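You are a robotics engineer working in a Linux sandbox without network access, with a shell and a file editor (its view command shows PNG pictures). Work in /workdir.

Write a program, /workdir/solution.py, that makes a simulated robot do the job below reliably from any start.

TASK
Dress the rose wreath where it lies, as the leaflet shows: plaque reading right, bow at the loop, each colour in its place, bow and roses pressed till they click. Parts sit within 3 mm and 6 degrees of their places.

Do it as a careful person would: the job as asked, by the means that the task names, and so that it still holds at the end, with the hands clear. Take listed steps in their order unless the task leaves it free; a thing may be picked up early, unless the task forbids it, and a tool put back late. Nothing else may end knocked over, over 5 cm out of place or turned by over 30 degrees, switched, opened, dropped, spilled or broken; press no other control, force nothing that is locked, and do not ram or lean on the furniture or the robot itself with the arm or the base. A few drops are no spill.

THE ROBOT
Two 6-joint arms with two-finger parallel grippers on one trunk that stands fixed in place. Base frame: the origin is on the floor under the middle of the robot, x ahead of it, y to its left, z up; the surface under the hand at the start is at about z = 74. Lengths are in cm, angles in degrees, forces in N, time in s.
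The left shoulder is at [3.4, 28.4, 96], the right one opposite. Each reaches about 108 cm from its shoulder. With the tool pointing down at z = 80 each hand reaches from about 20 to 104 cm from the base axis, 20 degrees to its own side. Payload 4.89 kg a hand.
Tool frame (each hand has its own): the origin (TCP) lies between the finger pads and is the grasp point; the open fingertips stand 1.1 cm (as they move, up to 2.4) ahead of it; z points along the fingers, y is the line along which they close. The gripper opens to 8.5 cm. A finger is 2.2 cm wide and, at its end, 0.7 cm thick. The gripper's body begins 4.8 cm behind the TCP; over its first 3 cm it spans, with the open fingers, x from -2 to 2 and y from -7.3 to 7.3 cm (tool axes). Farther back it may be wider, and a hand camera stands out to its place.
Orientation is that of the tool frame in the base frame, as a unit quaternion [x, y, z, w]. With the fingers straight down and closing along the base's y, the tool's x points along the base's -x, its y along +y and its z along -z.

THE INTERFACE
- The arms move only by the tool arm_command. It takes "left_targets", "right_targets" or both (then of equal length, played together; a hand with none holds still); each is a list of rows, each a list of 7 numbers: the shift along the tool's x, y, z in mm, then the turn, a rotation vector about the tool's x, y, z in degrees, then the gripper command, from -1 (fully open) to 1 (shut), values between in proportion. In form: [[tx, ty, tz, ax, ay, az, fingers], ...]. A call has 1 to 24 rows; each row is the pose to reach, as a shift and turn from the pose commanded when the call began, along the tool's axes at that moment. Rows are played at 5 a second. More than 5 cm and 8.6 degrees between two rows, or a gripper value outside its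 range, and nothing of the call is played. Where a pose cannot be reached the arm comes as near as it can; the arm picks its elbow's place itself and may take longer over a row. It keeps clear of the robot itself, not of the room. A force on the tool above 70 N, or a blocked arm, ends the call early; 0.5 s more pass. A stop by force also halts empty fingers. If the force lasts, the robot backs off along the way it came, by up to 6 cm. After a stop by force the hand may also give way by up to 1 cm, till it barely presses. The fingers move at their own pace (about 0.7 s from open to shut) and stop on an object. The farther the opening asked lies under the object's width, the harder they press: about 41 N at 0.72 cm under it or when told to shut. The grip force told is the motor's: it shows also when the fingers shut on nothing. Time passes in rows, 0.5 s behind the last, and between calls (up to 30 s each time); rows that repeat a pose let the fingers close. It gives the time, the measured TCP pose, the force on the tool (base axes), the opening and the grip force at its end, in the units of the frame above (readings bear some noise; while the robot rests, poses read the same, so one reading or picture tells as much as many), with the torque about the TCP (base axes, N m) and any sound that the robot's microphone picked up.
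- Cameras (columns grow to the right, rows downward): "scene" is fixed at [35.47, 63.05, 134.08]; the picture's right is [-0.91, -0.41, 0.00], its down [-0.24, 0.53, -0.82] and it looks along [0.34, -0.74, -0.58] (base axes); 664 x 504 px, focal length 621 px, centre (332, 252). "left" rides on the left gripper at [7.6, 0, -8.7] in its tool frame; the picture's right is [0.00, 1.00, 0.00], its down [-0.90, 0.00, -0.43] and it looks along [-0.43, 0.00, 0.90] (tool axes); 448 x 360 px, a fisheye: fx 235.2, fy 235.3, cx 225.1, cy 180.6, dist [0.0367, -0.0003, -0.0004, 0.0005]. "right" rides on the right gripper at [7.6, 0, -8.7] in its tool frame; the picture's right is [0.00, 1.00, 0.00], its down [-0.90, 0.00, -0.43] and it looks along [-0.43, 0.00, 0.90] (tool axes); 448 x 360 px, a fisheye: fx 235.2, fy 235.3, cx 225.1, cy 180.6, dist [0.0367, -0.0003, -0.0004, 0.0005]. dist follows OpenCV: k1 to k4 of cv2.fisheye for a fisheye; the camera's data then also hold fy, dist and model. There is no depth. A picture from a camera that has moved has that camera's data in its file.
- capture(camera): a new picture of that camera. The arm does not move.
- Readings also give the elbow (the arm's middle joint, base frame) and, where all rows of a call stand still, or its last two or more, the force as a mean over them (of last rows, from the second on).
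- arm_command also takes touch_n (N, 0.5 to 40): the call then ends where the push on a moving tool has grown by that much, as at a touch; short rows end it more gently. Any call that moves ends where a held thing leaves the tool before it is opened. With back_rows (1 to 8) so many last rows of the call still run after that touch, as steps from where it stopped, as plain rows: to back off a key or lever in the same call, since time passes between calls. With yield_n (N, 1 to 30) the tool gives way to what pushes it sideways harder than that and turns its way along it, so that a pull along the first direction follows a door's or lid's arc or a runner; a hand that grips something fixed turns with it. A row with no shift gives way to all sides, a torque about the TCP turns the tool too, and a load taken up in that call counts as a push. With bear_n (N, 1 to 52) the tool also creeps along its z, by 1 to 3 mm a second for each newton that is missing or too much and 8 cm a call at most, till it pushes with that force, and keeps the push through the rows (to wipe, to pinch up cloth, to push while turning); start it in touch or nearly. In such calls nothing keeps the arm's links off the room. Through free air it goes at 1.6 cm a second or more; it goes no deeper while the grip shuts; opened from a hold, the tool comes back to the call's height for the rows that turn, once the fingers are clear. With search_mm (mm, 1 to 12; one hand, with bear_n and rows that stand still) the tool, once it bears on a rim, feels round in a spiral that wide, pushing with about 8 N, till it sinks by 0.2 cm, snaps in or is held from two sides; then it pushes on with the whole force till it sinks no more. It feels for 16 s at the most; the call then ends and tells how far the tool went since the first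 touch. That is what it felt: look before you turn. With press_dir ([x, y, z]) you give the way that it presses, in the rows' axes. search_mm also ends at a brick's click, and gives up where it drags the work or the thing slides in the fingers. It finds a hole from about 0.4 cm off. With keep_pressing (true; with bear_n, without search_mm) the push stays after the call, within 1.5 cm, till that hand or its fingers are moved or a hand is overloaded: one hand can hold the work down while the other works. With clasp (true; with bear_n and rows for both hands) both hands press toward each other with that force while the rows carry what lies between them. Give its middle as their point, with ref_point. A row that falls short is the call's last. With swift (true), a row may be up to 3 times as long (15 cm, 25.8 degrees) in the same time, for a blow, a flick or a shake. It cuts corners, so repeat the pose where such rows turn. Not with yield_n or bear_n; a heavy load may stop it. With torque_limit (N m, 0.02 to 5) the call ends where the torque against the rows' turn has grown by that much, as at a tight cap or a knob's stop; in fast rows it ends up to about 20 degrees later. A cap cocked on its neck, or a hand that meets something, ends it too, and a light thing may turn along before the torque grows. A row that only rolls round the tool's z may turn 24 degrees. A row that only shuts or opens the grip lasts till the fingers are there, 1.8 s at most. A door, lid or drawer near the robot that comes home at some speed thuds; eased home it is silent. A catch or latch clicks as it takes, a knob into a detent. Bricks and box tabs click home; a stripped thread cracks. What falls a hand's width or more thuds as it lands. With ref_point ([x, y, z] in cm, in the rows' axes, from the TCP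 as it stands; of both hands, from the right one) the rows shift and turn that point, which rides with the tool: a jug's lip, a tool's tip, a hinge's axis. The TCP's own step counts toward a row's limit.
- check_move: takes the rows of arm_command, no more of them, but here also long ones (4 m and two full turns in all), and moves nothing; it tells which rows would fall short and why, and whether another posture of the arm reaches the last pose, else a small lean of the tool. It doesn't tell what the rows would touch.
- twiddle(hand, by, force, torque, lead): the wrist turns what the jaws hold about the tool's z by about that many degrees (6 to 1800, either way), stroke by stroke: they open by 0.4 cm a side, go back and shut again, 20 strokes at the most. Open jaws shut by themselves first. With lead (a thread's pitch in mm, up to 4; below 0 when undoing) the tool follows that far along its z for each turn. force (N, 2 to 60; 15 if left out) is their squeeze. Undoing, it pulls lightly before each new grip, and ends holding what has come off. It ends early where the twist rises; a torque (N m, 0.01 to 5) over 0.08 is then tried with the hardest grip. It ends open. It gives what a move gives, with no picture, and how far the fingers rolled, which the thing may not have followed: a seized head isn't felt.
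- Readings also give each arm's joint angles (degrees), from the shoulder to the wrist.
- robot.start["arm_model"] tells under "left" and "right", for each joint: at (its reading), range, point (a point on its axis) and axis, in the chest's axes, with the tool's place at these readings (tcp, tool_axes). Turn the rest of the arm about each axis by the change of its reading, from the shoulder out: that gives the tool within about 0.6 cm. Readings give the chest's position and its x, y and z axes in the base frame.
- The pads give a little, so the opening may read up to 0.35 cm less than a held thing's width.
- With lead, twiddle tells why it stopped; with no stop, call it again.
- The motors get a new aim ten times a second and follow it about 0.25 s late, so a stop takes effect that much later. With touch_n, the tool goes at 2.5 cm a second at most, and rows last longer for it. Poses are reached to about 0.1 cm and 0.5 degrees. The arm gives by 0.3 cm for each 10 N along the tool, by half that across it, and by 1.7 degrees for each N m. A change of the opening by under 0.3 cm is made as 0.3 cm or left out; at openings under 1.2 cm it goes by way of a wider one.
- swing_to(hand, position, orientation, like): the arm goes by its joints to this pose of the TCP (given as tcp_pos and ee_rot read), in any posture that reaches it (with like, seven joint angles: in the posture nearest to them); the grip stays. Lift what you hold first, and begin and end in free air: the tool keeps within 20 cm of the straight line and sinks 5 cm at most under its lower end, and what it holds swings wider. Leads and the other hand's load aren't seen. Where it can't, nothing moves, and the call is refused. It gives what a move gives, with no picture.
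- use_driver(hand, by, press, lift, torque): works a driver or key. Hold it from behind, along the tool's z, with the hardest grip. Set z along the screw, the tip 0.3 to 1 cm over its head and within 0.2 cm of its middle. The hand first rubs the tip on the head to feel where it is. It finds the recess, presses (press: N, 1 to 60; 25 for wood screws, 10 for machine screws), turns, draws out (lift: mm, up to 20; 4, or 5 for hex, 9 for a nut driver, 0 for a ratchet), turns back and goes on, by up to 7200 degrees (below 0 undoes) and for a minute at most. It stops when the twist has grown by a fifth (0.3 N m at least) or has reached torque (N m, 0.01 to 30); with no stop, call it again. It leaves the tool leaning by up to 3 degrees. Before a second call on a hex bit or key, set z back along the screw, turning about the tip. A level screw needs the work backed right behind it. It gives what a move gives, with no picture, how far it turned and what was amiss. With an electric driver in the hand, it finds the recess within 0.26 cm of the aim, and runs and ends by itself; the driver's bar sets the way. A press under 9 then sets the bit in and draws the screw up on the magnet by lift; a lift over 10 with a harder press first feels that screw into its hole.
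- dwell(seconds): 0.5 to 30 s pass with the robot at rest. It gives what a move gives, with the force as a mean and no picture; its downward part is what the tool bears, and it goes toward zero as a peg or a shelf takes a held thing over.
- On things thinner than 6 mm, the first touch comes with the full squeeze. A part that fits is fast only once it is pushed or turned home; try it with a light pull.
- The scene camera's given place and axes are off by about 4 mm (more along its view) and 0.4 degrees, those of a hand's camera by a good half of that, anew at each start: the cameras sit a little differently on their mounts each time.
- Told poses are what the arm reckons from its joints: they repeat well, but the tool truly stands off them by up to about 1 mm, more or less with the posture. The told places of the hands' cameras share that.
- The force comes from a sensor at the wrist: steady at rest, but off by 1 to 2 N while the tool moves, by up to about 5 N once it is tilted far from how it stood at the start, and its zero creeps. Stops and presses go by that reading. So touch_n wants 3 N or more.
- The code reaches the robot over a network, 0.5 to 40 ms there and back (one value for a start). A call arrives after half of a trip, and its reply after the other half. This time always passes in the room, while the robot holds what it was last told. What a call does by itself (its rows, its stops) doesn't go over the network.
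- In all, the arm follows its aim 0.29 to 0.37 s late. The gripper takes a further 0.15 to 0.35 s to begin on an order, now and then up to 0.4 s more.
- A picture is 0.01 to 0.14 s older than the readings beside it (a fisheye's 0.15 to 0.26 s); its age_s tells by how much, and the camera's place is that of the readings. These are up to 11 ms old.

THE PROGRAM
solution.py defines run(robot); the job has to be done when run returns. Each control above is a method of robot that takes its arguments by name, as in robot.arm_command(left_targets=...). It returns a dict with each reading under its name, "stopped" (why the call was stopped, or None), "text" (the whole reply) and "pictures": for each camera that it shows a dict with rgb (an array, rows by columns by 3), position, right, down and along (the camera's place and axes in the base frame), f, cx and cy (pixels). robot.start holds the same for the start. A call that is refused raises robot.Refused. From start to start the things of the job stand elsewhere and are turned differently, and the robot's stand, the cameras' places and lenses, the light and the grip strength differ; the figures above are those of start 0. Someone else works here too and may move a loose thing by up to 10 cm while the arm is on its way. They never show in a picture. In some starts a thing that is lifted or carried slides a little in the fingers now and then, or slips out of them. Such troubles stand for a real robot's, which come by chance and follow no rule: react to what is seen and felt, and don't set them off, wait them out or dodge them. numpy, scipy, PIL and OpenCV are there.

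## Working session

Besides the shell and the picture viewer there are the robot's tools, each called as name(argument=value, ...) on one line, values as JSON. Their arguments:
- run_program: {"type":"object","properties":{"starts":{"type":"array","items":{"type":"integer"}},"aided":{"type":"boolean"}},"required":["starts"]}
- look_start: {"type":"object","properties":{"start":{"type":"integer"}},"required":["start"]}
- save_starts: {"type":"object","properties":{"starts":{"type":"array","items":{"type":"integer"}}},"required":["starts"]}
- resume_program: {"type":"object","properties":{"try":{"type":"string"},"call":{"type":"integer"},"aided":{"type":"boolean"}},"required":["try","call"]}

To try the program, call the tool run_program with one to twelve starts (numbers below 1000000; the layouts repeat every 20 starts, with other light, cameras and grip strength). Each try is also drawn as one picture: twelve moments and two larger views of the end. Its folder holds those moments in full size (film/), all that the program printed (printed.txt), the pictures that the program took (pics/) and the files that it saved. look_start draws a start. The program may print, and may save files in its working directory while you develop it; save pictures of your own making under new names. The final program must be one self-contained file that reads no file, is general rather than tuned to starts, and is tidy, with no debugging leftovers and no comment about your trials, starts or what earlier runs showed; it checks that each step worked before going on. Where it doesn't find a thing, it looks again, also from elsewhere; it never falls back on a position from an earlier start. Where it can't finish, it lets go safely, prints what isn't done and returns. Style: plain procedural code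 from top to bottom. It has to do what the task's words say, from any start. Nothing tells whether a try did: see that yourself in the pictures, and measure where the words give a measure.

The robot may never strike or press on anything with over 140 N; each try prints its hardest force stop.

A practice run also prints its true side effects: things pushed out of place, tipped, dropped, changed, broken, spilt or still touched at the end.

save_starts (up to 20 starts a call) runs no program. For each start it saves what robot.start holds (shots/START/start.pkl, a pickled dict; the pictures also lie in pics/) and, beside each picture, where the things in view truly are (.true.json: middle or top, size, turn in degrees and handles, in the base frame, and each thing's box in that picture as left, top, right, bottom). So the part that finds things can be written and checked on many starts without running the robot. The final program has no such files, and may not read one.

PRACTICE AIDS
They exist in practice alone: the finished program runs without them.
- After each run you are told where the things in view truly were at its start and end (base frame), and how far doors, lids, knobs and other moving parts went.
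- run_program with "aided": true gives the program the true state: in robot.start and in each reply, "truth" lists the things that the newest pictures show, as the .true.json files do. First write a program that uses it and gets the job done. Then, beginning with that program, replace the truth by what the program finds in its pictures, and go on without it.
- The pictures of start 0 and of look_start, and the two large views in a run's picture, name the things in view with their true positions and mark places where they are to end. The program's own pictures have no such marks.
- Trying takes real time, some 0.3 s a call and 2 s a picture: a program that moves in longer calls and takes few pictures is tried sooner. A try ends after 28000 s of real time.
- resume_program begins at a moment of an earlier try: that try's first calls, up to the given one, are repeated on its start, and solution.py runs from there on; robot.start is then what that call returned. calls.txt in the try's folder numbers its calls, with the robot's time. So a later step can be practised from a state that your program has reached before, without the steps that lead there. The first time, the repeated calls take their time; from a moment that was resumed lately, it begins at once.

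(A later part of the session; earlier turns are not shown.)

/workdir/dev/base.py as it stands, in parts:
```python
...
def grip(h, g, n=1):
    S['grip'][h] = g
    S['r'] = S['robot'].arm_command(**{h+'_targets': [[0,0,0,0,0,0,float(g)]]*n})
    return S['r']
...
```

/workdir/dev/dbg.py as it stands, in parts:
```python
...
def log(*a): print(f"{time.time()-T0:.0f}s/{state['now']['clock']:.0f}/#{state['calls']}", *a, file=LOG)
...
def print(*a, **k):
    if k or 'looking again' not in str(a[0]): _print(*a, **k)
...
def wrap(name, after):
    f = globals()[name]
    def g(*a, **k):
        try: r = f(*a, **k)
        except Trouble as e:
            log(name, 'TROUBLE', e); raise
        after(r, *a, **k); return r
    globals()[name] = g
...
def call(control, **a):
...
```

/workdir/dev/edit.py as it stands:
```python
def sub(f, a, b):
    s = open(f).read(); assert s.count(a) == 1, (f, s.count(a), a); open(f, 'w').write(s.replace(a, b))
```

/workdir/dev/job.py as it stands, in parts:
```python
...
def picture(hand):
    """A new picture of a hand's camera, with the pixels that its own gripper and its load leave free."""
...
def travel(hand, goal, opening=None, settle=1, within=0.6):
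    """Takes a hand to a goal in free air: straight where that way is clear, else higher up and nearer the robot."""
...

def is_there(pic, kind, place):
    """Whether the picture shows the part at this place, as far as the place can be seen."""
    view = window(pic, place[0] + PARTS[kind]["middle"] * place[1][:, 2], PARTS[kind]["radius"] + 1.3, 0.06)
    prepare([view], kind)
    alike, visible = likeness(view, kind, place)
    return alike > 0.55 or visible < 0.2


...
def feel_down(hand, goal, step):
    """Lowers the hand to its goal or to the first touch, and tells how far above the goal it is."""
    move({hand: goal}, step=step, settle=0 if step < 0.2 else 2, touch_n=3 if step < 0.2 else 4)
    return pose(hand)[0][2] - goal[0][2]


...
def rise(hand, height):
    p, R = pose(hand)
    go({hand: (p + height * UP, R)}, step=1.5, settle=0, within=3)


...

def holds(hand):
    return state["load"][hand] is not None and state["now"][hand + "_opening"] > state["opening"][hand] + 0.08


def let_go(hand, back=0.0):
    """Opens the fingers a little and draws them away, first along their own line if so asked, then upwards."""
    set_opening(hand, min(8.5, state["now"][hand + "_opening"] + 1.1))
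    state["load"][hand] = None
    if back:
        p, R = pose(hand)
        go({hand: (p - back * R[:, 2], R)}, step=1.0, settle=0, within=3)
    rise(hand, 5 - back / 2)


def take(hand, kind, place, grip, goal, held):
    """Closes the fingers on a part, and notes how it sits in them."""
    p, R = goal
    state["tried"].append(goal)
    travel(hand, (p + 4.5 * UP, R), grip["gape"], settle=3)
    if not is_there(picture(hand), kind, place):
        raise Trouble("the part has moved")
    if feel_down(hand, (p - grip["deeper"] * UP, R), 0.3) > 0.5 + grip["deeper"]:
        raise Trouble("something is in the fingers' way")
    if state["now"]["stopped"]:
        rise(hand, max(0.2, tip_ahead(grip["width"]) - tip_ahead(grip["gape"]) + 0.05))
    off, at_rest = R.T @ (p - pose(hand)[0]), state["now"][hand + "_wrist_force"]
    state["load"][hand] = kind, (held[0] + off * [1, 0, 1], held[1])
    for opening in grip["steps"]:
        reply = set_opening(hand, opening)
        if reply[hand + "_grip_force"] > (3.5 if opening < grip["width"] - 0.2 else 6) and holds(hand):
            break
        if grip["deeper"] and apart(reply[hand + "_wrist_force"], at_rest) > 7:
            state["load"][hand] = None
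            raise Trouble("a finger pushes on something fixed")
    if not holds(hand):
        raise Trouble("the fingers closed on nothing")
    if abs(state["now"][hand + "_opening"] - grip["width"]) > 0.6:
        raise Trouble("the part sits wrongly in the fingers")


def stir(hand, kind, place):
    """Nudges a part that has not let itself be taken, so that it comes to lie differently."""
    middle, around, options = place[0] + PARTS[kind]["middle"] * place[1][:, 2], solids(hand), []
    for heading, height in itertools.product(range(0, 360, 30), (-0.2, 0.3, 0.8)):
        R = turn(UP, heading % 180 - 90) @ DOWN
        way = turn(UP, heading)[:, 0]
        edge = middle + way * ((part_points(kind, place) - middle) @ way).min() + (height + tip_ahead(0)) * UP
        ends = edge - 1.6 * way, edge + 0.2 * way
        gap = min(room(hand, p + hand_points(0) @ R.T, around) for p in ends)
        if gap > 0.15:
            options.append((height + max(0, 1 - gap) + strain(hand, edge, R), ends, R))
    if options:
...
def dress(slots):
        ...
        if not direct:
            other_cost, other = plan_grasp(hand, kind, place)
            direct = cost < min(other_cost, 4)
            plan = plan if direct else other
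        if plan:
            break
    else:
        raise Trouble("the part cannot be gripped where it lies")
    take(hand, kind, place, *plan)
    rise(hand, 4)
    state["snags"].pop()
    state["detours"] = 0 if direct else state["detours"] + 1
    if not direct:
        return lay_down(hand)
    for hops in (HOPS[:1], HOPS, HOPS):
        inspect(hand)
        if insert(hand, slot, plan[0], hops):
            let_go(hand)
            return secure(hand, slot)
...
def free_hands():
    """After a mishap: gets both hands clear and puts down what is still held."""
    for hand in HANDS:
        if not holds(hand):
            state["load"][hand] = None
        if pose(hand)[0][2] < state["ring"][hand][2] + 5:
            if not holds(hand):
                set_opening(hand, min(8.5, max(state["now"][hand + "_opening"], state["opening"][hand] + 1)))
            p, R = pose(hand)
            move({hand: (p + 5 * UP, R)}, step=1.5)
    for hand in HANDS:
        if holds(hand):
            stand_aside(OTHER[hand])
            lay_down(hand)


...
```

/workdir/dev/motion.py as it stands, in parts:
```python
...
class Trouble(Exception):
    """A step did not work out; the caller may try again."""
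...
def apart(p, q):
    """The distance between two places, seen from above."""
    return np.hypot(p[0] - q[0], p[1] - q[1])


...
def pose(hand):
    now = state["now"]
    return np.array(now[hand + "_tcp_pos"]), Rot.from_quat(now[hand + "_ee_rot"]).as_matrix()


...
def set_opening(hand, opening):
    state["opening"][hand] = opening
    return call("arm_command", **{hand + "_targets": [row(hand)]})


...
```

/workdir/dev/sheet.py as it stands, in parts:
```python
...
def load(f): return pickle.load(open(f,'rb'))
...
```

```bash
cd /workdir/dev; cat seek.py plan.py dbg.py
```

```text
def spot_parts(pics, middle, half, placed):
    """The parts that the pictures show round a place, other than those placed, as (kind, place), the plainest first.
    After them come the patches of "wood", one of which may be the plaque's back or edge."""
    cell, layers, shapes = 0.2, [], dict(PARTS, wood=PLAQUE)
    maps = [materials(pic["rgb"], pic["cast"]) for pic in pics]
    for pic, colours in zip(pics, maps):
        for kind, place in placed:
            blank(colours[kind], pic, part_points(kind, place))
        colours["wood"] += colours["plaque"]
    for height in (-1.0, -0.3, 0.4):
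        grid = level_grid(middle + height * UP, half, cell)
        shown, seen = {kind: 0 for kind in shapes}, 0
        for pic, colours in zip(pics, maps):
            uv, rays = project(pic, grid), grid - pic["at"]
            weight = sample(pic["free"], uv) * np.clip(-rays[..., 2] / np.linalg.norm(rays, axis=-1) - 0.5, 0, 0.2) * 5
            seen = seen + weight * sample(colours["lit"], uv)
            shown = {kind: shown[kind] + weight * sample(colours[kind], uv) for kind in shapes}
        layers.append((grid, {kind: blur(shown[kind], shape["blob"] / cell) / np.maximum(blur(seen, shape["blob"] / cell), 0.5)
                              for kind, shape in shapes.items()}))
    found, places = [], np.array([grid for grid, _ in layers])
    for kind, shape in shapes.items():
        strength = np.array([shares[kind] for _, shares in layers])
        strength[:, strength.max(0) < cv2.dilate(strength.max(0), np.ones((9, 9)))] = 0
        for _ in range(20):
            best = np.unravel_index(np.argmax(strength), strength.shape)
            if strength[best] < 0.28:
                break
            found.append((kind, places[best], float(strength[best])))
            strength[np.linalg.norm(places[..., :2] - places[best][:2], axis=-1) < 1.5 * shape["radius"]] = 0
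    return [(kind, p) for kind, p, _ in sorted(found, key=lambda part: (part[0] == "wood", -part[2]))]


def warmth(rgb):
    """How much warmer in colour than the table in the first rows each pixel is, shadows allowed for."""
    light = np.log(rgb.mean(2) + 6)
    shade = np.clip(np.percentile(light[:60], 80) - light, -0.3, 1.1)
    seen = tint(rgb) - shade[..., None] * np.float32([0.085, -0.15])
    red, blue = np.moveaxis(seen - np.median(seen[:60], (0, 1)), -1, 0)
    return np.clip(np.min([1.6 * red, -blue, 4 * red + blue + 0.1], 0) / 0.16, 0, 1)


def sight_peg(pic, tip, up):
    """Finds a peg near where it is thought to be. Gives two points on its line, its tip and one further up, or None."""
    ray = unit(tip - pic["at"])
    across = unit(np.cross(up, ray))
    plane = np.array([np.cross(ray, across), across, ray])
    cell = 0.03
    flat = level_grid([0, 0, 0], 2.4, cell)
    rgb = sample(blur(pic["rgb"], 0.5), project(pic, tip + flat @ plane))
    warm = warmth(rgb)
    best = (0.3, None)
    for slant in range(-40, 41, 10):
        s, t, _ = np.moveaxis(level_grid([0, 0, 0], 0.9, cell) @ turn(UP, slant), -1, 0)
        zones = [(s > 0) & (s < 0.68) & (abs(t - middle) < half) for middle, half in ((0, 0.25), (0.4, 0.15), (-0.4, 0.15))]
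        zones.append((s < 0) & (s > -0.25) & (abs(t) < 0.22))
        inside, *outside = [cv2.filter2D(warm, -1, zone / zone.sum()) for zone in zones]
        contrast = (inside - 0.75 * np.mean(outside, 0) - 0.25 * np.max(outside, 0)) * (np.linalg.norm(flat, axis=-1) < 1.3)
        if contrast.max() > best[0]:
            best = (contrast.max(), np.r_[flat[np.unravel_index(np.argmax(contrast), contrast.shape)][:2], slant])
    state["contrast"] = best[0]
    if best[1] is None:
        return None
    shades = blur(np.dstack([warm, np.sqrt(rgb.mean(2))]), 1.0)
    rim = np.concatenate([box(np.arange(0.15, 0.75, 0.04), (-0.25, 0.25), [0]), box([0], np.arange(-0.12, 0.13, 0.03), [0])])
    flank = rim[:, 0] > 0
    outward = 0.04 * np.where(flank[:, None], rim * [0, 4, 0], [-1, 0, 0])

    def sharpness(x):
        places = (np.array([rim + outward, rim - outward]) @ turn(UP, x[2]).T)[..., :2] + x[:2]
        outer, inner = sample(shades, places[..., ::-1] / cell + len(flat) // 2)
        warmer, lighter = (inner - outer).T
        return np.tanh(np.hypot(np.maximum(warmer, 0), 0.3 * flank * lighter)).sum()
    _, x = climb(sharpness, best[1], [0.04, 0.04, 5], 20)
    return tip + (np.r_[x[:2], 0] + np.outer([0, 1], turn(UP, x[2])[:, 0])) @ plane


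def fit_held(kind, held, shots):
    """Where the part sits in the tool's frame, from the pegs as the other hand saw them; None if the views disagree.
    Each shot is a picture and the holder's pose. What stays put while the holder rolls is the arms' own error."""
    part = PARTS[kind]
    tips = np.array([(0, y, -part["peg_length"]) for y in part["pegs"]])
    sights = []
    for pic, (p, R) in shots:
        for tip in tips:
            line = sight_peg(pic, p + R @ (held[0] + held[1] @ tip), R @ held[1][:, 2])
            if line is not None:
                sights.append((pic["at"], p, R, tip, line))

    def misfit(x):
        origin, axes = nudged(kind, held, x)
        errors = []
        for eye, p, R, tip, line in sights:
            ray, up = unit(line[0] - eye), R @ axes[:, 2]
            across = unit(np.cross(line[1] - line[0], ray))
            along = np.cross(ray, across)
            off = p + R @ (origin + axes @ tip) + x[6:] - line[0]
            errors += [off @ across / 0.025, (off @ along - 0.17 * abs(up @ ray)) / 0.05, up @ across / 0.045]
        return np.r_[errors, x / [0.4, 0.4, 0.4, 12, 12, 3, 0.15, 0.15, 0.15]]
    while len(sights) >= 2 + len(tips):
        fit = least_squares(misfit, np.zeros(9), loss="soft_l1", f_scale=2.0)
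        state["fit"] = fit
        errors = np.abs(fit.fun[:-9]).reshape(-1, 3).max(1)
        if errors.max() < 4:
            return nudged(kind, held, fit.x)
        del sights[np.argmax(errors)]
    return None


# ---------------------------------------------------------------- planning
# A solid is (x, y, half length, half width, rounding, top), in the ring's frame.

FIXTURE = [(0, 0, 500, 500, 0, -2.2),                                   # table
           (3, 0, 15, 35, 0, -1.4),                                     # board
           (-3, 18, 5, 4.5, 0, -0.1), (-3, -18, 5, 4.5, 0, -0.1),       # rose holders
           (10, 18, 1.4, 1.4, 0, -0.1), (10, -18, 1.0, 1.6, 0, -0.3),   # rests of bow and plaque
           (0, 0, 0, 0, 9.5, 0), (10.7, 0, 0, 0, 1.7, 0),               # ring and loop
           (0, 0, 1.1, 5.2, 0, 0), (0, 4.3, 1.85, 0, 0.35, 0), (0, -4.3, 1.85, 0, 0.35, 0)]   # bar and dowels
RING_OUTSIDE, RING_INSIDE = 9.5, 5.2
LEAFLET_FOOT, TABLE_FRONT = 19.5, -39.5
ARM_ROOM = 58.5                                                         # to either side of the ring, short of the wall
# The leaflet's steps in their order: each part and its place on the ring.
SLOTS = [("plaque", np.zeros(3)), ("bow", HOLES[0])] + [
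    (colour, HOLES[k]) for colour, ks in (("pink", (1, 4, 7)), ("yellow", (2, 5, 8)), ("purple", (3, 6))) for k in ks]
# Ways to grip: the sides from which the fingers close (0 is along the part's y), the point and the width that they
# close on, how wide they open, the steps in which they shut, how far their tips should pass the point, how far they
# may be shifted off it, the heights on the part that the tips must keep between, and how much deeper they may feel.
# The fingers must meet a rose's petals at a standstill, or they may break.
ANY_SIDE = range(0, 360, 15)
GRIP = dict(sides=(0, 180), shift=0, cost=0, between=(-9, 9), deeper=0)
PEG_GRIP = dict(GRIP, point=(0, 0, -0.65), width=0.5, gape=2.2, steps=[0.0], bite=0.3, shift=0.7, cost=0.3, between=(-9, -0.1))
ROSE_GRIPS = [dict(GRIP, sides=ANY_SIDE, point=(0, 0, 0.95), width=3.3, gape=4.5, steps=[3.6, 3.3, 3.0, 2.7], bite=0.6, shift=0.5),
              dict(PEG_GRIP, sides=ANY_SIDE)]
SIDES_GRIP = dict(GRIP, sides=(90, 270), width=3.55, gape=5.0, steps=[3.15], bite=0.3)
ENDS_GRIP = dict(GRIP, point=(0, 0, 0.3), width=7.85, gape=8.5, steps=[7.45], bite=0.3, shift=0.6, cost=0.6)
GRIPS = {"pink": ROSE_GRIPS, "yellow": ROSE_GRIPS, "purple": ROSE_GRIPS,
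         "bow": [dict(GRIP, point=(0, 0, 0.68), width=5.2, gape=6.6, steps=[5.5, 4.9], bite=0.45, shift=0.6),
                 dict(GRIP, sides=(90, 270), point=(0, 0, 0.62), width=1.3, gape=3.0, steps=[0.85], bite=0.45, cost=0.2, between=(0.1, 9)),
                 PEG_GRIP],
         "plaque": [*[dict(SIDES_GRIP, point=(0, y, 0.3), cost=0.06 * y * y) for y in (0, -1.1, 1.1, -2.2, 2.2)],
                    ENDS_GRIP, *[dict(ENDS_GRIP, point=(x, 0, 0.55), cost=2.5, deeper=0.4) for x in (-0.9, 0.9)],
                    *[dict(PEG_GRIP, point=(0, y, -0.65)) for y in PLAQUE["pegs"]]]}
HAND_BOXES = [PALM, ((-4, 4), (-4, 4), (-25, -9)), ((6.3, 9.8), (-1.4, 1.4), (-12, -8)), ((-6, -3), (-1.5, 1.5), (-12.5, -8))]


@functools.lru_cache(maxsize=None)
def hand_points(*openings):
    """Points all over the gripper, in the tool's frame."""
    def fill(sides, spacing):
        return box(*[np.linspace(a, b, int(abs(b - a) / spacing) + 2) for a, b in sides])
    return np.concatenate([fill(sides, 2.5) for sides in HAND_BOXES]
                          + [fill(sides, 0.75 if i % 3 < 2 else 2) for w in openings for i, sides in enumerate(finger_boxes(w))])


def solids(hand):
    """The fixture, the parts that are in place and those that lie about."""
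    ring, found = state["ring"][hand], list(FIXTURE)
    for slot in state["done"]:
        kind, (x, y, _) = SLOTS[slot]
        found += {"plaque": [(x, y, 0.65, 2.8, 1.15, 0.6)],
                  "bow": [(x, y, 0.95, 2.6, 0, 1.2), (x - 1.7, y, 1.5, 2.15, 0, 0.05)]}.get(kind, [(x, y, 0, 0, 1.8, 1.8)])
    for kind, p in state["loose"]:
        x, y, _ = (p - ring[:3]) @ turn(UP, ring[3])
        found.append((x, y, 0, 0, PARTS[kind]["radius"], 1.9))
    return np.array(found)


def gaps(points, around):
    """The sideways gap between each point (in the ring's frame) and each solid."""
    outside = np.abs(points[:, None, :2] - around[:, :2]) - around[:, 2:4]
    reach = np.linalg.norm(np.maximum(outside, 0), axis=-1) + np.minimum(outside.max(-1), 0)
    return np.maximum(reach - around[:, 4], np.where(around[:, 4] == RING_OUTSIDE, RING_INSIDE - reach, -np.inf))


def room(hand, points, around, above=0.15):
    """The least sideways gap between the points and all that they are not above."""
    ring = state["ring"][hand]
    points = (points - ring[:3]) @ turn(UP, ring[3])
    leaflet = np.min(LEAFLET_FOOT + 0.5 * (points[:, 2] + 2.2) - points[:, 0]) - 0.5
    points = points[points[:, 2] < around[:, 5].max() + above]
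    return gaps(points, around)[points[:, 2:] < around[:, 5] + above].min(initial=leaflet)


def parking(hand):
    return state["ring"][hand][:3] + [-20, 38 * SIDE[hand], 18]


def strain(hand, p, R):
    """What a pose costs the arm: nothing in the middle of its range; infinity beyond it, by the wall or by the other hand."""
    q = inverse(hand, p, R)
    limits = np.array(state["arms"][hand]["range"])[JOINTS]
    if q is None or q[2] < 14 or (q < limits[:, 0] + 6).any() or (q > limits[:, 1] - 6).any():
        return np.inf
    forearm = forward(hand, q)[3][2:]
    if np.abs(forearm[:, 1] - state["ring"][hand][1]).max() > ARM_ROOM or min(apart(at, parking(OTHER[hand])) for at in (*forearm, p)) < 21:
        return np.inf
    return max(0, 32 - q[2]) / 30 + 0.3 * (q[5] / 180) ** 2


def tool_pose(place, held):
    """The tool's pose that puts a held part at this place."""
    R = place[1] @ held[1].T
    return place[0] - R @ held[0], R


def plan_seat(hand, slot, held, grip):
    """The best pose of the tool with the held part in its slot, as (cost, pose)."""
    kind, hole = SLOTS[slot]
    ring, around = state["ring"][hand], solids(hand)
    points = hand_points(grip["width"], min(8.5, grip["width"] + 1))
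    best = (np.inf, None)
    for yaw in range(0, 360, 15) if PARTS[kind]["round"] else [0]:
        p, R = tool_pose((on_ring(ring, hole), turn(UP, ring[3] + yaw)), held)
        world = p + points @ R.T
        short = max(0, ring[2] + 0.25 - world[:, 2].min())
        gap = room(hand, world + short * UP, around)
        cost = 2 * max(0, 0.9 - gap)
        if gap > 0.1 and cost < best[0]:
            best = min(best, (cost + strain(hand, p, R), (p, R)), key=lambda option: option[0])
    return best


def overturned(kind, tilt):
    """What it costs to hold a part at this angle to the fingers, if it cannot be laid down face up from there."""
    return max(0, abs(tilt) - 60 - PARTS[kind]["lies_at"]) / 8


def grasps(kind, place, direct):
    """Ways to take the part where it lies: (cost, grip, the part in the tool's frame).
    Direct ones hold it so that it can go straight into its slot; others so that it can be laid down face up."""
    options = []
    for grip in GRIPS[kind]:
        tilts = range(-40, 41, 5) if direct else range(-180, 180, 5 if len(grip["sides"]) == 2 else 9)
        shifts = set(grip["shift"] * np.linspace(-1, 1, 5 if len(grip["sides"]) == 2 else 3))
        for side, tilt in itertools.product(grip["sides"], tilts):
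            axes = turn(UP, side) @ turn([0, 1, 0], tilt) @ DOWN
            lean = angle(place[1] @ axes[:, 2], -UP)
            if lean > 48 or (grip["between"][0] > 0 and abs(tilt) > 45):
                continue
            cost = grip["cost"] + (lean / 35) ** 2 + ((tilt / 32) ** 2 if direct else overturned(kind, tilt))
            for bite, shift in itertools.product((0.6, 0.45, 0.3, 0.15), shifts):
                tip = grip["point"] + axes @ [shift, 0, bite]
                low, high = tip[2] + 1.1 * abs(axes[2, 0]) * np.array([-1, 1])
                if bite <= grip["bite"] and low > max(grip["between"][0], -0.15 if direct else -9) and high < grip["between"][1]:
                    options.append((cost + 2 * (1 - bite / grip["bite"]) ** 2 + 0.3 * (shift / max(grip["shift"], 0.1)) ** 2,
                                    grip, (axes.T @ (tip_ahead(grip["width"]) * axes[:, 2] - tip), axes.T)))
    return options


def filled(kind):
    """Points all through a part."""
    pieces = PARTS[kind]["body"] + PARTS[kind]["wood"]
    points = np.concatenate([(t * piece[:, None] + (1 - t) * piece).reshape(-1, 3) for t in np.arange(4) / 6 for piece in pieces])
    return points[np.unique(np.round(points / 0.25).astype(int), axis=0, return_index=True)[1]]


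def pinches(kind, place):
    """Ways to take the part that go by its outline alone, for where it lies too awkwardly for a proper grip.
    Good ones meet it at opposite points, well inside the pads."""
    options, points = [], filled(kind)
    for side, lean in itertools.product(ANY_SIDE, (0, -20, 20, -40, 40)):
        axes = (turn(UP, side) @ turn([0, 1, 0], lean) @ DOWN).T @ place[1]
        local = points @ axes.T
        x, y, z = local.T
        cost = 2.5 + (lean / 35) ** 2 + overturned(kind, angle(axes[:, 2], -UP))
        for shift, depth in itertools.product(np.arange(x.min() + 0.5, x.max() - 0.4, 0.45), np.arange(z.min() + 0.5, z.max(), 0.25)[:11]):
            inset = np.minimum(1.1 - abs(x - shift), depth - z)
            width, inner, core = [np.ptp(y[inset > margin]) if inset.max() > margin else 0 for margin in (0, 0.3, 0.6)]
            if 0.6 < width < 7 and width - inner < (0.3 if kind == "plaque" else 0.6):
                between = local[inset > 0]
                low, high = between[:, 1].min(), between[:, 1].max()
                askew = between[between[:, 1] < low + 0.15].mean(0) - between[between[:, 1] > high - 0.15].mean(0)
                top = int(width / 0.3)
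                grip = dict(width=0.3 * top, gape=0.3 * (top + 4), steps=[0.3 * n for n in range(top + 2, 3, -1)] + [0.0], deeper=0.4)
                options.append((cost + 4 * (width - inner) + min(width - core, 1) + 1.5 * np.hypot(askew[0], askew[2]) / width
                                + 0.3 * abs(shift - x.mean()), grip, (tip_ahead(width) * UP - [shift, (low + high) / 2, depth], axes)))
    return options


def plan_grasp(hand, kind, place, slot=None):
    """The best grasp within the arm's reach, for this slot or else for laying the part down: (cost, (grip, pose, held)).
    Grasps that have been tried in vain count as worse."""
    around, best, weighed = solids(hand), (np.inf, None), 0
    options = grasps(kind, place, slot is not None) + (pinches(kind, place) if slot is None else [])
    for cost, grip, held in sorted(options, key=lambda option: option[0]):
        if cost > best[0] - 0.05 or weighed > 150:
            break
        p, R = tool_pose(place, held)
        gap = room(hand, p + hand_points(grip["width"], grip["gape"]) @ R.T, around)
        cost += 2 * max(0, 0.7 - gap) if gap > 0.1 else np.inf
        cost += 0.5 * sum(np.linalg.norm(p - q) < 1.5 and np.linalg.norm(rotvec(R.T @ S)) < 25 for q, S in state["tried"])
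        if cost < best[0] - 0.05:
            cost += strain(hand, p, R)
            weighed += 1
        if cost < best[0] - 0.05:
            cost += 0 if slot is None else plan_seat(hand, slot, held, grip)[0]
            best = min(best, (cost, (grip, (p, R), held)), key=lambda option: option[0])
    return best


def snags(place):
    """How often a part, or what looks like one, has been studied in vain at this place."""
    return sum(apart(place, p) < 2.5 for p in state["snags"])


def on_holder(place):
    ring = state["ring"]["left"]
    return gaps((place - ring[:3])[None] @ turn(UP, ring[3]), np.array(FIXTURE[2:6])).min() < 0.5


def loose_ones(kind):
    """The places of the loose parts of a kind, the least troublesome first."""
    return sorted((p for other, p in state["loose"] if other == kind), key=snags)


def assign(slots):
    """Pairs open slots with loose parts of their kind so that the arms have to stretch least.
    Gives the pair to begin with, stray parts first, as (slot, the part's place, hands in order of merit)."""
    def stretch(hand, slot, place):
        return sum((apart(p, [3.4, 40 * SIDE[hand]]) / 80) ** 6 for p in (on_ring(state["ring"][hand], SLOTS[slot][1]), place))
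    places = loose_ones(SLOTS[slots[0]][0])[:len(slots)]
    pairs = min((list(zip(order, places)) for order in itertools.permutations(slots)),
                key=lambda pairs: sum(min(stretch(hand, *pair) for hand in HANDS) for pair in pairs))
    slot, place = min(pairs, key=lambda pair: apart(pair[1], state["ring"]["left"]) + 30 * on_holder(pair[1]) + 8 * snags(pair[1]))
    return slot, place, sorted(HANDS, key=lambda hand: stretch(hand, slot, place))


import time, pickle, sys
np.set_printoptions(precision=2, suppress=True, linewidth=200)
T0 = time.time(); LIMIT = 4300
LOG = open('log.txt', 'w', buffering=1)
def log(*a): print(f"{time.time()-T0:.0f}s/{state['now']['clock']:.0f}/#{state['calls']}", *a, file=LOG)
_print = print
def print(*a, **k):
    if k or 'looking again' not in str(a[0]): _print(*a, **k)
def truth(kind, p):
    T = [t for t in state.get('truth') or [] if kind in t['name']]
    return min(T, key=lambda t: np.linalg.norm(np.array(t['centre']) - p)) if T else None
def centre(kind, place): return place[0] + place[1] @ {'bow': [-1.1, 0, .12], 'plaque': [0, 0, -.1], 'wood': [0, 0, -.1]}.get(kind, [0, 0, .4])
def versus(kind, place):
    c = centre(kind, place); t = truth(kind, c); R = place[1]
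    yaw = '' if PARTS[kind]['round'] else f" yaw {np.degrees(np.arctan2(-R[1,1],-R[0,1])):.0f}/{t and t['yaw']}"
    return f"{c} err {c-t['centre'] if t else ''} tilt {angle(R[:,2],UP):.0f}/{t and t['tilt']}{yaw}"
def wrap(name, after):
    f = globals()[name]
    def g(*a, **k):
        try: r = f(*a, **k)
        except Trouble as e:
            log(name, 'TROUBLE', e); raise
        after(r, *a, **k); return r
    globals()[name] = g
_call = call
def call(control, **a):
    if time.time() - T0 > LIMIT: raise SystemExit('watchdog')
    r = _call(control, **a)
    if r.get('truth'): state['truth'] = r['truth']
    for k in r:
        if 'out of reach' in k: log('!!', k[:5], r[k])
    if r.get('heard'): log('heard', r['heard'])
    if r.get('stopped') and 'as was asked' not in r['stopped']: log('STOPPED', r['stopped'][:150])
    return r
def dump(name, obj): pickle.dump(obj, open(f"{state['calls']:04d}_{name}.pkl", 'wb'))
def slim(pics): return [{k: v for k, v in p.items() if k != 'raw'} | {'free': p['free'].astype(np.uint8)} for p in pics]
wrap('find_ring', lambda r, p: log('ring', *state['ring'].values(), *state['fix'].values()))
_np = note_parts
def note_parts(pics, middle, half):
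    if half > 20 and state['calls'] > 50 and state.setdefault('dumps', []).append(1) is None and len(state['dumps']) < 40: dump('over', dict(pics=slim(pics), ring=state['ring'], done=state['done'], truth=state.get('truth')))
    _np(pics, middle, half)
wrap('find_parts', lambda r, k: log('parts', [(k[:2], (p - state['ring']['left'][:3])[:2].round().astype(int).tolist()) for k, p in state['loose']]))
wrap('fit_part', lambda r, pics, kind, g: (log('fit', kind, versus(kind, r[0]), 'q %.2f' % r[1]), dump('part', dict(pics=slim(pics), kind=kind, guess=g, place=r[0], truth=truth(kind, g)))))
def _pg(r, hand, kind, place, slot=None):
    direct = slot is not None
    if r[1]:
        grip, (p, R), held = r[1]; gc = held[0] + held[1] @ np.array(grip.get('point', (0, 0, .7)))
        log('plan', hand, slot, 'direct' if direct else 'RELAY' if 'bite' in grip else 'PINCH', f"c{r[0]:.1f} w{grip['width']:.1f} lean {angle(R[:,2],-UP):.0f}+{angle(held[1][:,2],-UP):.0f} bite {tip_ahead(grip['width'])-gc[2]:.2f} shift {gc[0]:.1f}")
    else: log('plan', hand, slot, direct, 'NONE')
wrap('plan_grasp', _pg)
wrap('take', lambda r, h, *a: log('took', state['now'][h + '_opening'], state['now'][h + '_grip_force'], 'cmd', round(state['opening'][h], 2)))
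_fh = fit_held
def fit_held(kind, held, shots):
    dump('held', dict(kind=kind, held=held, shots=[(slim([p])[0], q) for p, q in shots]))
    return _fh(kind, held, shots)
def _held(r, kind, held, shots):
    p, R = shots[-1][1]
    if r is None: return log('held NONE', len(shots))
    log('held', state['fit'].x, 'res %.1f' % np.abs(state['fit'].fun[:-9]).max(), versus(kind, (p + R @ r[0], R @ r[1])))
wrap('fit_held', _held)
wrap('ring_now', lambda r, h, s: log('ring_now', None if r is None else r - state['ring'][h]))
def _fd(r, h, g, step):
    if r > .15 or step < .2: log('feel %.2f' % r, (pose(h)[0] - g[0])[:2])
wrap('feel_down', _fd)
wrap('press', lambda r, h, f: log('pressed', f, 'z %.2f' % pose(h)[0][2], state['now'][h + '_opening'], state['now'][h + '_grip_force']))
wrap('insert', lambda r, *a: None)
wrap('press_top', lambda r, *a: log('top %.2f' % r))
wrap('look_over', lambda r: log('LOOKED OVER', state['done']))
wrap('free_hands', lambda r: None)
wrap('stir', lambda r, *a: None)
wrap('lay_down', lambda r, *a: log('laid down'))
wrap('dress', lambda r, *a: log('== done', state['done']))
DROP = float('__DROP__'); RNG = np.random.default_rng(int(time.time() * 1e6) % 2 ** 31)
def fake(hand):
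    kind, held = state['load'][hand]; n = state.setdefault('drops', {}); key = len(state['done'])
    if RNG.random() > DROP * (1 if PARTS[kind]['round'] else 1.9 if kind == 'plaque' else 1.4) or sum(n.values()) >= 10 or n.get(key, 0) >= (2 if key > 1 else 3) or not holds(hand): return
    C = state['ring'][hand][:3]
    for _ in range(20):
        a = RNG.uniform(0, 2 * np.pi); spot = C + np.r_[RNG.uniform(1, 12) * np.array([np.cos(a), np.sin(a)]), RNG.uniform(4, 7)]
        if RNG.random() < .35: spot = C + [RNG.uniform(-22, 8), RNG.uniform(-22, 22), RNG.uniform(4, 7)]
        R = turn([*RNG.normal(size=2), 0], RNG.uniform(0, 30)) @ turn(UP, RNG.uniform(-100, 100)) @ DOWN; p = spot - R @ held[0]
        if strain(hand, p, R) < 1 and room(hand, p + hand_points(8.5) @ R.T, solids(hand), 1) > 1: break
    else: return
    n[key] = n.get(key, 0) + 1
    travel(hand, (p, R)); set_opening(hand, min(8.5, state['opening'][hand] + 2)); state['load'][hand] = None
    log('FAKE DROP', kind, (spot - C).round(1)); raise Trouble('fake drop')
_insp, _lay = inspect, lay_down
def inspect(hand):
    fake(hand); _insp(hand)
```

```bash
cd /workdir; ls runs | tail -20; ls runs/018_start28 | head -20; grep -n "wrongly" -B8 -A6 runs/018_start28/log.txt | cut -c1-200 | head -60
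```

```text
017_start14
017_start15
017_start16
017_start17
017_start18
017_start19
018_start22
018_start23
018_start24
018_start25
018_start26
018_start27
018_start28
018_start29
018_start32
018_start33
018_start39
018_start40
019_start29
020_start29
0037_part.pkl
0057_part.pkl
0075_over.pkl
0082_part.pkl
0095_over.pkl
0102_part.pkl
0116_over.pkl
0123_part.pkl
0135_held.pkl
0156_part.pkl
0163_part.pkl
0176_over.pkl
0183_part.pkl
0201_part.pkl
0219_part.pkl
0232_held.pkl
0253_part.pkl
0259_part.pkl
0275_over.pkl
0282_part.pkl
150-1375s/922/#508 plan right 5 direct c0.0 w3.3 lean 0+0 bite 0.60 shift 0.0
151-1389s/935/#514 took 3.31 8.8 cmd 3.0
152-1396s/940/#517 FAKE DROP yellow [ 4.  -1.4  6.5]
153-1396s/940/#517 dress TROUBLE fake drop
154-1407s/946/#523 parts [('pu', [-7, -15]), ('pu', [1, 21]), ('ye', [-26, 4]), ('ye', [3, -2]), ('ye', [-24, 13])]
155-1425s/958/#530 fit yellow [69.47  1.32 76.09] err [ 0.27 -0.18  0.29] tilt 70/51 q 0.92
156-1425s/958/#530 plan right 5 True NONE
157-1428s/958/#530 plan right None PINCH c5.4 w0.9 lean 0+70 bite -1.20 shift -0.6
158:1445s/971/#535 take TROUBLE the part sits wrongly in the fingers
159:1445s/971/#535 dress TROUBLE the part sits wrongly in the fingers
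160-1449s/973/#536 STOPPED stopped in row 5 (right hand): the held thing left the tool; the commanded pose is now the measured one
161-1461s/978/#542 parts [('pu', [-7, -15]), ('pu', [1, 21]), ('ye', [-26, 4]), ('ye', [-24, 13]), ('ye', [4, -3])]
162-1489s/1000/#555 fit yellow [69.98  0.77 76.91] err [ 0.08 -0.03  0.31] tilt 119/128 q 0.94
163-1489s/1000/#555 plan right 5 True NONE
164-1491s/1000/#555 plan right None PINCH c5.1 w2.7 lean 20+100 bite -0.38 shift -0.6
165-1502s/1010/#559 take TROUBLE the part has moved
```

```bash
cd /workdir; sed -n 505,540p runs/018_start28/calls.txt | cut -c1-330; ls runs/018_start28 | grep -v pkl; python3 -c "
import pickle
s=pickle.load(open('shots/0/start.pkl','rb')); print([k for k in s])"
```

```text
505 919.1 s arm_command
506 919.2 s capture
507 922.4 s arm_command
508 922.5 s capture
509 927.0 s arm_command
510 927.0 s capture
511 931.1 s arm_command
512 932.4 s arm_command
513 933.9 s arm_command
514 934.9 s arm_command
515 936.2 s arm_command
516 938.8 s arm_command
517 940.1 s arm_command
518 943.4 s arm_command
519 943.4 s capture
520 943.4 s capture
521 945.5 s arm_command
522 945.5 s capture
523 945.6 s capture
524 948.6 s arm_command
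525 951.8 s arm_command
526 951.9 s capture
527 954.9 s arm_command
528 955.0 s capture
529 958.2 s arm_command
530 958.3 s capture
531 964.1 s arm_command
532 964.2 s capture
533 968.6 s arm_command
534 969.9 s arm_command
535 971.2 s arm_command
536 972.8 s arm_command
537 975.9 s arm_command
538 975.9 s capture
539 975.9 s capture
540 978.0 s arm_command
calls.txt
film
film.png
log.txt
pics
printed.txt
solution.py
['stopped', 'text', 'clock', 'left_tcp_pos', 'left_ee_rot', 'left_wrist_force', 'left_ft_torque', 'left_opening', 'left_grip_force', 'left_joint angles', 'left_elbow', 'right_tcp_pos', 'right_ee_rot', 'right_wrist_force', 'right_ft_torque', 'right_opening', 'right_grip_force', 'right_joint angles', 'right_elbow', 'chest position', 'chest axes', 'pictures', 'arm_model']
```

```bash
cd /workdir/dev; cp job.py job_v4.py; cat > /tmp/e.py <<'EOF'
from edit import sub
sub('job.py', '''def take(hand, kind, place, grip, goal, held):
    """Closes the fingers on a part, and notes how it sits in them."""
    p, R = goal
    state["tried"].append(goal)
    travel(hand, (p + 4.5 * UP, R), grip["gape"], settle=3)
    if not is_there(picture(hand), kind, place):
        raise Trouble("the part has moved")
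''', '''def weight(hand):
    return -call("dwell", seconds=0.5)[hand + "_wrist_force"][2]


def take(hand, kind, place, grip, goal, held):
    """Closes the fingers on a part, and notes how it sits in them. Gives what the empty hand weighed."""
    p, R = goal
    state["tried"].append(goal)
    travel(hand, (p + 4.5 * UP, R), grip["gape"], settle=3)
    empty = weight(hand)
    if not is_there(picture(hand), kind, place, 0.3 if kind == "plaque" else 0.45):
        raise Trouble("the part has moved")
''')
sub('job.py', '''    state["load"][hand] = kind, (held[0] + off * [1, 0, 1], held[1])
    for opening in grip["steps"]:
        reply = set_opening(hand, opening)
        if reply[hand + "_grip_force"] > (3.5 if opening < grip["width"] - 0.2 else 6) and holds(hand):
            break
        if grip["deeper"] and apart(reply[hand + "_wrist_force"], at_rest) > 7:
            state["load"][hand] = None
            raise Trouble("a finger pushes on something fixed")
    if not holds(hand):
        raise Trouble("the fingers closed on nothing")
    if abs(state["now"][hand + "_opening"] - grip["width"]) > 0.6:
        raise Trouble("the part sits wrongly in the fingers")
''', '''    for opening in grip["steps"]:
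        reply = set_opening(hand, opening)
        if reply[hand + "_grip_force"] > (3.5 if opening < grip["width"] - 0.2 else 6) and is_squeezing(hand):
            break
        if grip["deeper"] and apart(reply[hand + "_wrist_force"], at_rest) > 7:
            raise Trouble("a finger pushes on something fixed")
    if not is_squeezing(hand):
        raise Trouble("the fingers closed on nothing")
    if abs(state["now"][hand + "_opening"] - grip["width"]) > 0.6:
        raise Trouble("the part sits wrongly in the fingers")
    state["load"][hand] = kind, (held[0] + off * [1, 0, 1], held[1])
    return empty


def lift(hand, empty):
    """Lifts the part that has just been taken, unless it drags something heavier along."""
    rise(hand, 1)
    if weight(hand) - empty > 0.6:
        p, R = pose(hand)
        feel_down(hand, (p - UP, R), 0.3)
        state["load"][hand] = None
        raise Trouble("the part is stuck")
    rise(hand, 3)
''')
sub('job.py', '''def holds(hand):
    return state["load"][hand] is not None and state["now"][hand + "_opening"] > state["opening"][hand] + 0.08
''', '''def is_squeezing(hand):
    return state["now"][hand + "_opening"] > state["opening"][hand] + 0.08


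def holds(hand):
    return state["load"][hand] is not None and is_squeezing(hand)
''')
sub('job.py', '''    take(hand, kind, place, *plan)
    rise(hand, 4)
    state["snags"].pop()''', '''    lift(hand, take(hand, kind, place, *plan))
    state["snags"].pop()''')
sub('job.py', '''def is_there(pic, kind, place):''', '''def is_there(pic, kind, place, enough=0.55):''')
sub('job.py', '''return alike > 0.55 or visible < 0.2''', '''return alike > enough or visible < 0.2''')
sub('job.py', '''go({hand: (p - back * R[:, 2], R)}, step=1.0, settle=0, within=3)''', '''go({hand: (p - back * R[:, 2], R)}, step=0.5, settle=0, within=3)''')
sub('dbg.py', '''wrap('insert', lambda r, *a: None)''', '''wrap('insert', lambda r, *a: None)
wrap('weight', lambda r, h: log('weight %.2f' % r))''')
EOF
PYTHONPATH=. python3 /tmp/e.py; grep -n "^def sub" -A3 edit.py; cat t28.py t31.py t32.py
```

```text
1:def sub(f, a, b):
2-    s = open(f).read(); assert s.count(a) == 1, (f, s.count(a), a); open(f, 'w').write(s.replace(a, b))
# regression of fit_part over saved views
exec(open('lib.py').read())
import multiprocessing as mp, os
cv2.setNumThreads(1)
def centre(kind, place): return place[0] + place[1] @ {'bow': [-1.1, 0, .12], 'plaque': [0, 0, -.1], 'wood': [0, 0, -.1]}.get(kind, [0, 0, .4])
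def one(f):
    x=load(f); t=x.get('truth'); kind=x['kind']
    if not t or not PARTS[kind]['round']: return None
    if np.linalg.norm((np.array(t['centre'])-x['guess'])[:2])>3 or t['centre'][2]>79: return None
    key=(f.split('/')[2],kind,tuple(np.round(np.array(t['centre'])[:2]/1.5)),round(t['tilt']/10))
    return key,f,t['tilt'],kind
def fit(f):
    x=load(f); t=x['truth']; kind=x['kind']
    import inspect as I
    extra=[74.0] if len(I.signature(fit_part).parameters)>3 else []
    if extra and NOFLOOR: extra=[60]
    pl,q=fit_part([fat(p) for p in x['pics']],kind,x['guess'],*extra)
    return f,kind,centre(kind,pl)-t['centre'],angle(pl[1][:,2],UP),t['tilt'],q
NOFLOOR='nofloor' in sys.argv
if __name__=='__main__':
    with mp.Pool(os.cpu_count()) as P:
        if not os.path.exists('/tmp/roselist.pkl') or 'relist' in sys.argv:
            L={}
            for r in P.map(one,sorted(glob.glob('../runs/*/*_part.pkl'))):
                if r: L.setdefault(r[0],r[1:])
            pickle.dump(list(L.values()),open('/tmp/roselist.pkl','wb'))
        L=load('/tmp/roselist.pkl'); up=[f for f,t,k in L if t<5]; ot=[f for f,t,k in L if t>=5]
        res=P.map(fit,up[::3]+ot,1)
    for name,sel in (('upright',lambda t:t<5),('tilted',lambda t:5<=t<150),('upside',lambda t:t>=150)):
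        for col in ('pink','yellow','purple'):
            r=[x for x in res if sel(x[4]) and x[1]==col]
            if r: print(name,col,len(r),'rms',np.sqrt(np.mean([x[2]**2 for x in r],0)),'tilt rms %.1f'%np.sqrt(np.mean([(x[3]-x[4])**2 for x in r])),'qmin %.2f'%min(x[5] for x in r))
    for x in res:
        if abs(x[3]-x[4])>12 or np.abs(x[2]).max()>.45: print(x[0][8:],x[1],x[2],'%.0f/%.0f q%.2f'%x[3:])
# regression of plaque and bow fits
exec(open('lib.py').read())
import multiprocessing as mp, os
if 'old' in sys.argv: exec(open('parts_v3.py').read())
cv2.setNumThreads(1)
def centre(kind, place): return place[0] + place[1] @ {'bow': [-1.1, 0, .12]}.get(kind, [0, 0, -.1])
def fit(f):
    x=load(f); t=x['truth']; kind=x['kind'] if 'old' in sys.argv else x['kind'].replace('wood','plaque')
    pl,q=fit_part([fat(p) for p in x['pics']],kind,x['guess']); R=pl[1]
    dy=(np.degrees(np.arctan2(-R[1,1],-R[0,1]))-t['yaw']+180)%360-180
    if t['tilt']>100 and kind!='bow': dy=(dy+90)%180-90
    return f,kind.replace('wood','plaque'),centre(kind,pl)-t['centre'],angle(R[:,2],UP),t['tilt'],dy,q
if __name__=='__main__':
    if not os.path.exists('/tmp/pl.pkl') or 'relist' in sys.argv:
        L={}
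        for f in sorted(glob.glob('../runs/01*/*_part.pkl')):
            x=load(f); t=x['truth']
            if x['kind'] in('plaque','wood','bow') and t and np.linalg.norm((np.array(t['centre'])-x['guess'])[:2])<3 and t['centre'][2]<79:
                L.setdefault((f.split('/')[2],x['kind'],tuple(np.round(np.array(t['centre'])[:2]/1.5)),round(t['tilt']/10)),(f,x['kind']))
        pickle.dump(list(L.values()),open('/tmp/pl.pkl','wb'))
    L=load('/tmp/pl.pkl')
    with mp.Pool(2) as P: res=P.map(fit,[f for f,k in L if k!='bow']+[f for f,k in L if k=='bow'][::(3 if 'bow' in sys.argv else 999)],1)
    for k in('plaque','bow'):
        r=[x for x in res if x[1]==k and abs(x[3]-x[4])<10]
        print(k,len(r),'mean',np.mean([x[2] for x in r],0),'rms',np.sqrt(np.mean([x[2]**2 for x in r],0)),'tilt %.1f'%np.sqrt(np.mean([(x[3]-x[4])**2 for x in r])),'yaw %.1f'%np.median([abs(x[5]) for x in r]),'q',np.percentile([x[6] for x in r],[0,10,50]))
    for x in res:
        if abs(x[3]-x[4])>7 or np.abs(x[2]).max()>.35 or abs(x[5])>4: print(x[0][8:-9],x[1],x[2],'%.0f/%.0f dy %.0f q%.2f'%x[3:])
# wood detections against the plaque's truth
import re
src=open('lib.py').read(); exec(src)
import multiprocessing as mp
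cv2.setNumThreads(1)
def one(f):
    x=load(f); ring=x['ring']['left']; pics=[fat(p) for p in x['pics']]
    t=[t for t in x['truth'] or [] if 'plaque' in t['name']]
    spot_parts(pics,ring[:3],42 if len(pics)<12 else 62)
    F=state['found']; out=[]
    for k,p,s in F:
        if k in('wood','plaque'):
            l=(p-ring[:3])@turn(UP,ring[3]); d=np.linalg.norm((p-t[0]['centre'])[:2]) if t else -1
            fx=gaps(l[None],np.array(FIXTURE[2:6])).min()
            near=min([np.linalg.norm((p-q)[:2]) for kk,q,_ in F if kk not in('wood','plaque')]+[99])
            if TABLE_FRONT<l[0]<20 and abs(l[1])<62: out.append((k,l[:2].round(1).tolist(),round(s,2),round(d,1),round(fx,1),round(near,1)))
    return f,len(pics),(t[0]['tilt'],(np.array(t[0]['centre'])-ring[:3]).round(1)) if t else None,out
if __name__=='__main__':
    L={}
    for f in sorted(glob.glob('../runs/01[67]*/*_over.pkl')):
        x=load(f); t=[t for t in x['truth'] or [] if 'plaque' in t['name']]
        if 0 in x['done'] and np.random.rand()>.03: continue
        L.setdefault((f.split('/')[2],len(x['pics']),tuple(np.round(np.array(t[0]['centre'])[:2])) if t else None),f)
    print(len(L))
    with mp.Pool(2) as P: res=P.map(one,list(L.values()),1)
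    pickle.dump(res,open('/tmp/wood.pkl','wb'))
```

```bash
cd /workdir/dev; cat > /tmp/e.py <<'EOF'
from edit import sub
sub('job.py', '''set_opening(hand, min(8.5, max(state["now"][hand + "_opening"], state["opening"][hand] + 1)))''', '''set_opening(hand, min(8.5, state["now"][hand + "_opening"] + 1))''')
EOF
PYTHONPATH=. python3 /tmp/e.py; cat lib.py; time timeout 560 python3 t31.py bow
```

```text
for f in ('motion','vision','parts','seek','plan','job'): exec(open('/workdir/dev/'+f+'.py').read())
from sheet import *; import glob,json,time,sys
np.set_printoptions(precision=2,suppress=True,linewidth=200)
class Rb: pass
def fat(p): return dict(p,free=p['free'].astype(np.float32))
def peg_overlay(pic,tip,up,z=3,r=45):
    line=sight_peg(pic,tip,up); uv0=project(pic,tip).round().astype(int)
    im=crop(pic['rgb'],*uv0,r,z).copy(); f=lambda p:tuple(np.round((project(pic,p)-uv0+r+.5)*z).astype(int))
    cv2.circle(im,f(tip),3,(0,0,255),1); cv2.line(im,f(tip),f(tip+up),(0,0,255),1)
    if line is not None: cv2.line(im,f(line[0]),f(line[1]),(0,255,0),1)
    cv2.putText(im,'%.2f'%state['contrast'],(5,20),0,.6,(255,0,0),1); return im
plaque 122 mean [ 0.   -0.01  0.01] rms [0.06 0.07 0.06] tilt 1.6 yaw 0.3 q [0.72 0.8  0.86]
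bow 48 mean [-0.01  0.02  0.08] rms [0.08 0.07 0.1 ] tilt 1.1 yaw 0.3 q [0.73 0.8  0.94]
018_start39/0586 plaque [0.13 0.5  0.21] 111/90 dy -0 q0.65
real	1m32.012s
user	3m0.270s
sys	0m0.916s
```

```bash
cd /workdir/dev; ls -la /tmp/roselist.pkl; sed -i "s/if not t or not PARTS\[kind\]\['round'\]: return None/if not t or kind not in PARTS or not PARTS[kind]['round']: return None/" t28.py; time timeout 570 python3 t28.py relist
```

```text
-rw-r--r-- 1 agent agent 10738 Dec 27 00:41 /tmp/roselist.pkl
upright pink 42 rms [0.05 0.06 0.08] tilt rms 0.0 qmin 0.95
upright yellow 31 rms [0.08 0.07 0.15] tilt rms 0.0 qmin 0.85
upright purple 20 rms [0.06 0.08 0.07] tilt rms 0.0 qmin 0.92
tilted pink 103 rms [0.09 0.09 0.1 ] tilt rms 5.1 qmin 0.86
tilted yellow 129 rms [0.08 0.15 0.12] tilt rms 6.3 qmin 0.80
tilted purple 73 rms [0.06 0.08 0.07] tilt rms 5.4 qmin 0.63
upside pink 11 rms [0.09 0.06 0.18] tilt rms 0.0 qmin 0.92
upside yellow 30 rms [0.09 0.06 0.23] tilt rms 2.2 qmin 0.90
upside purple 13 rms [0.07 0.05 0.09] tilt rms 0.3 qmin 0.83
016_start4/0512_part.pkl yellow [ 0.04 -0.05 -1.16] 180/180 q0.94
017_start14/0520_part.pkl pink [ 0.32  0.14 -0.29] 121/144 q0.93
017_start14/0893_part.pkl yellow [ 0.18 -0.01  0.11] 82/65 q0.85
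017_start15/0176_part.pkl pink [ 0.19 -0.   -0.18] 0/14 q0.87
017_start15/0516_part.pkl yellow [-0.48  0.12 -0.31] 60/51 q0.87
017_start15/0625_part.pkl purple [-0.01 -0.   -0.16] 0/30 q0.85
017_start16/0512_part.pkl pink [ 0.13 -0.03  0.01] 63/50 q0.98
017_start16/0711_part.pkl yellow [ 0.15 -0.08 -0.05] 54/66 q0.92
017_start17/0456_part.pkl pink [ 0.13 -0.33 -0.09] 44/61 q0.94
017_start19/0248_part.pkl pink [ 0.36 -0.27 -0.54] 36/50 q0.86
017_start19/0838_part.pkl yellow [ 0.06 -1.45  0.81] 100/51 q0.88
018_start24/0438_part.pkl yellow [ 0.17  0.05 -0.24] 0/17 q0.92
018_start28/0530_part.pkl yellow [ 0.28 -0.18  0.3 ] 69/51 q0.90
real	1m29.469s
user	2m52.560s
sys	0m2.790s
```

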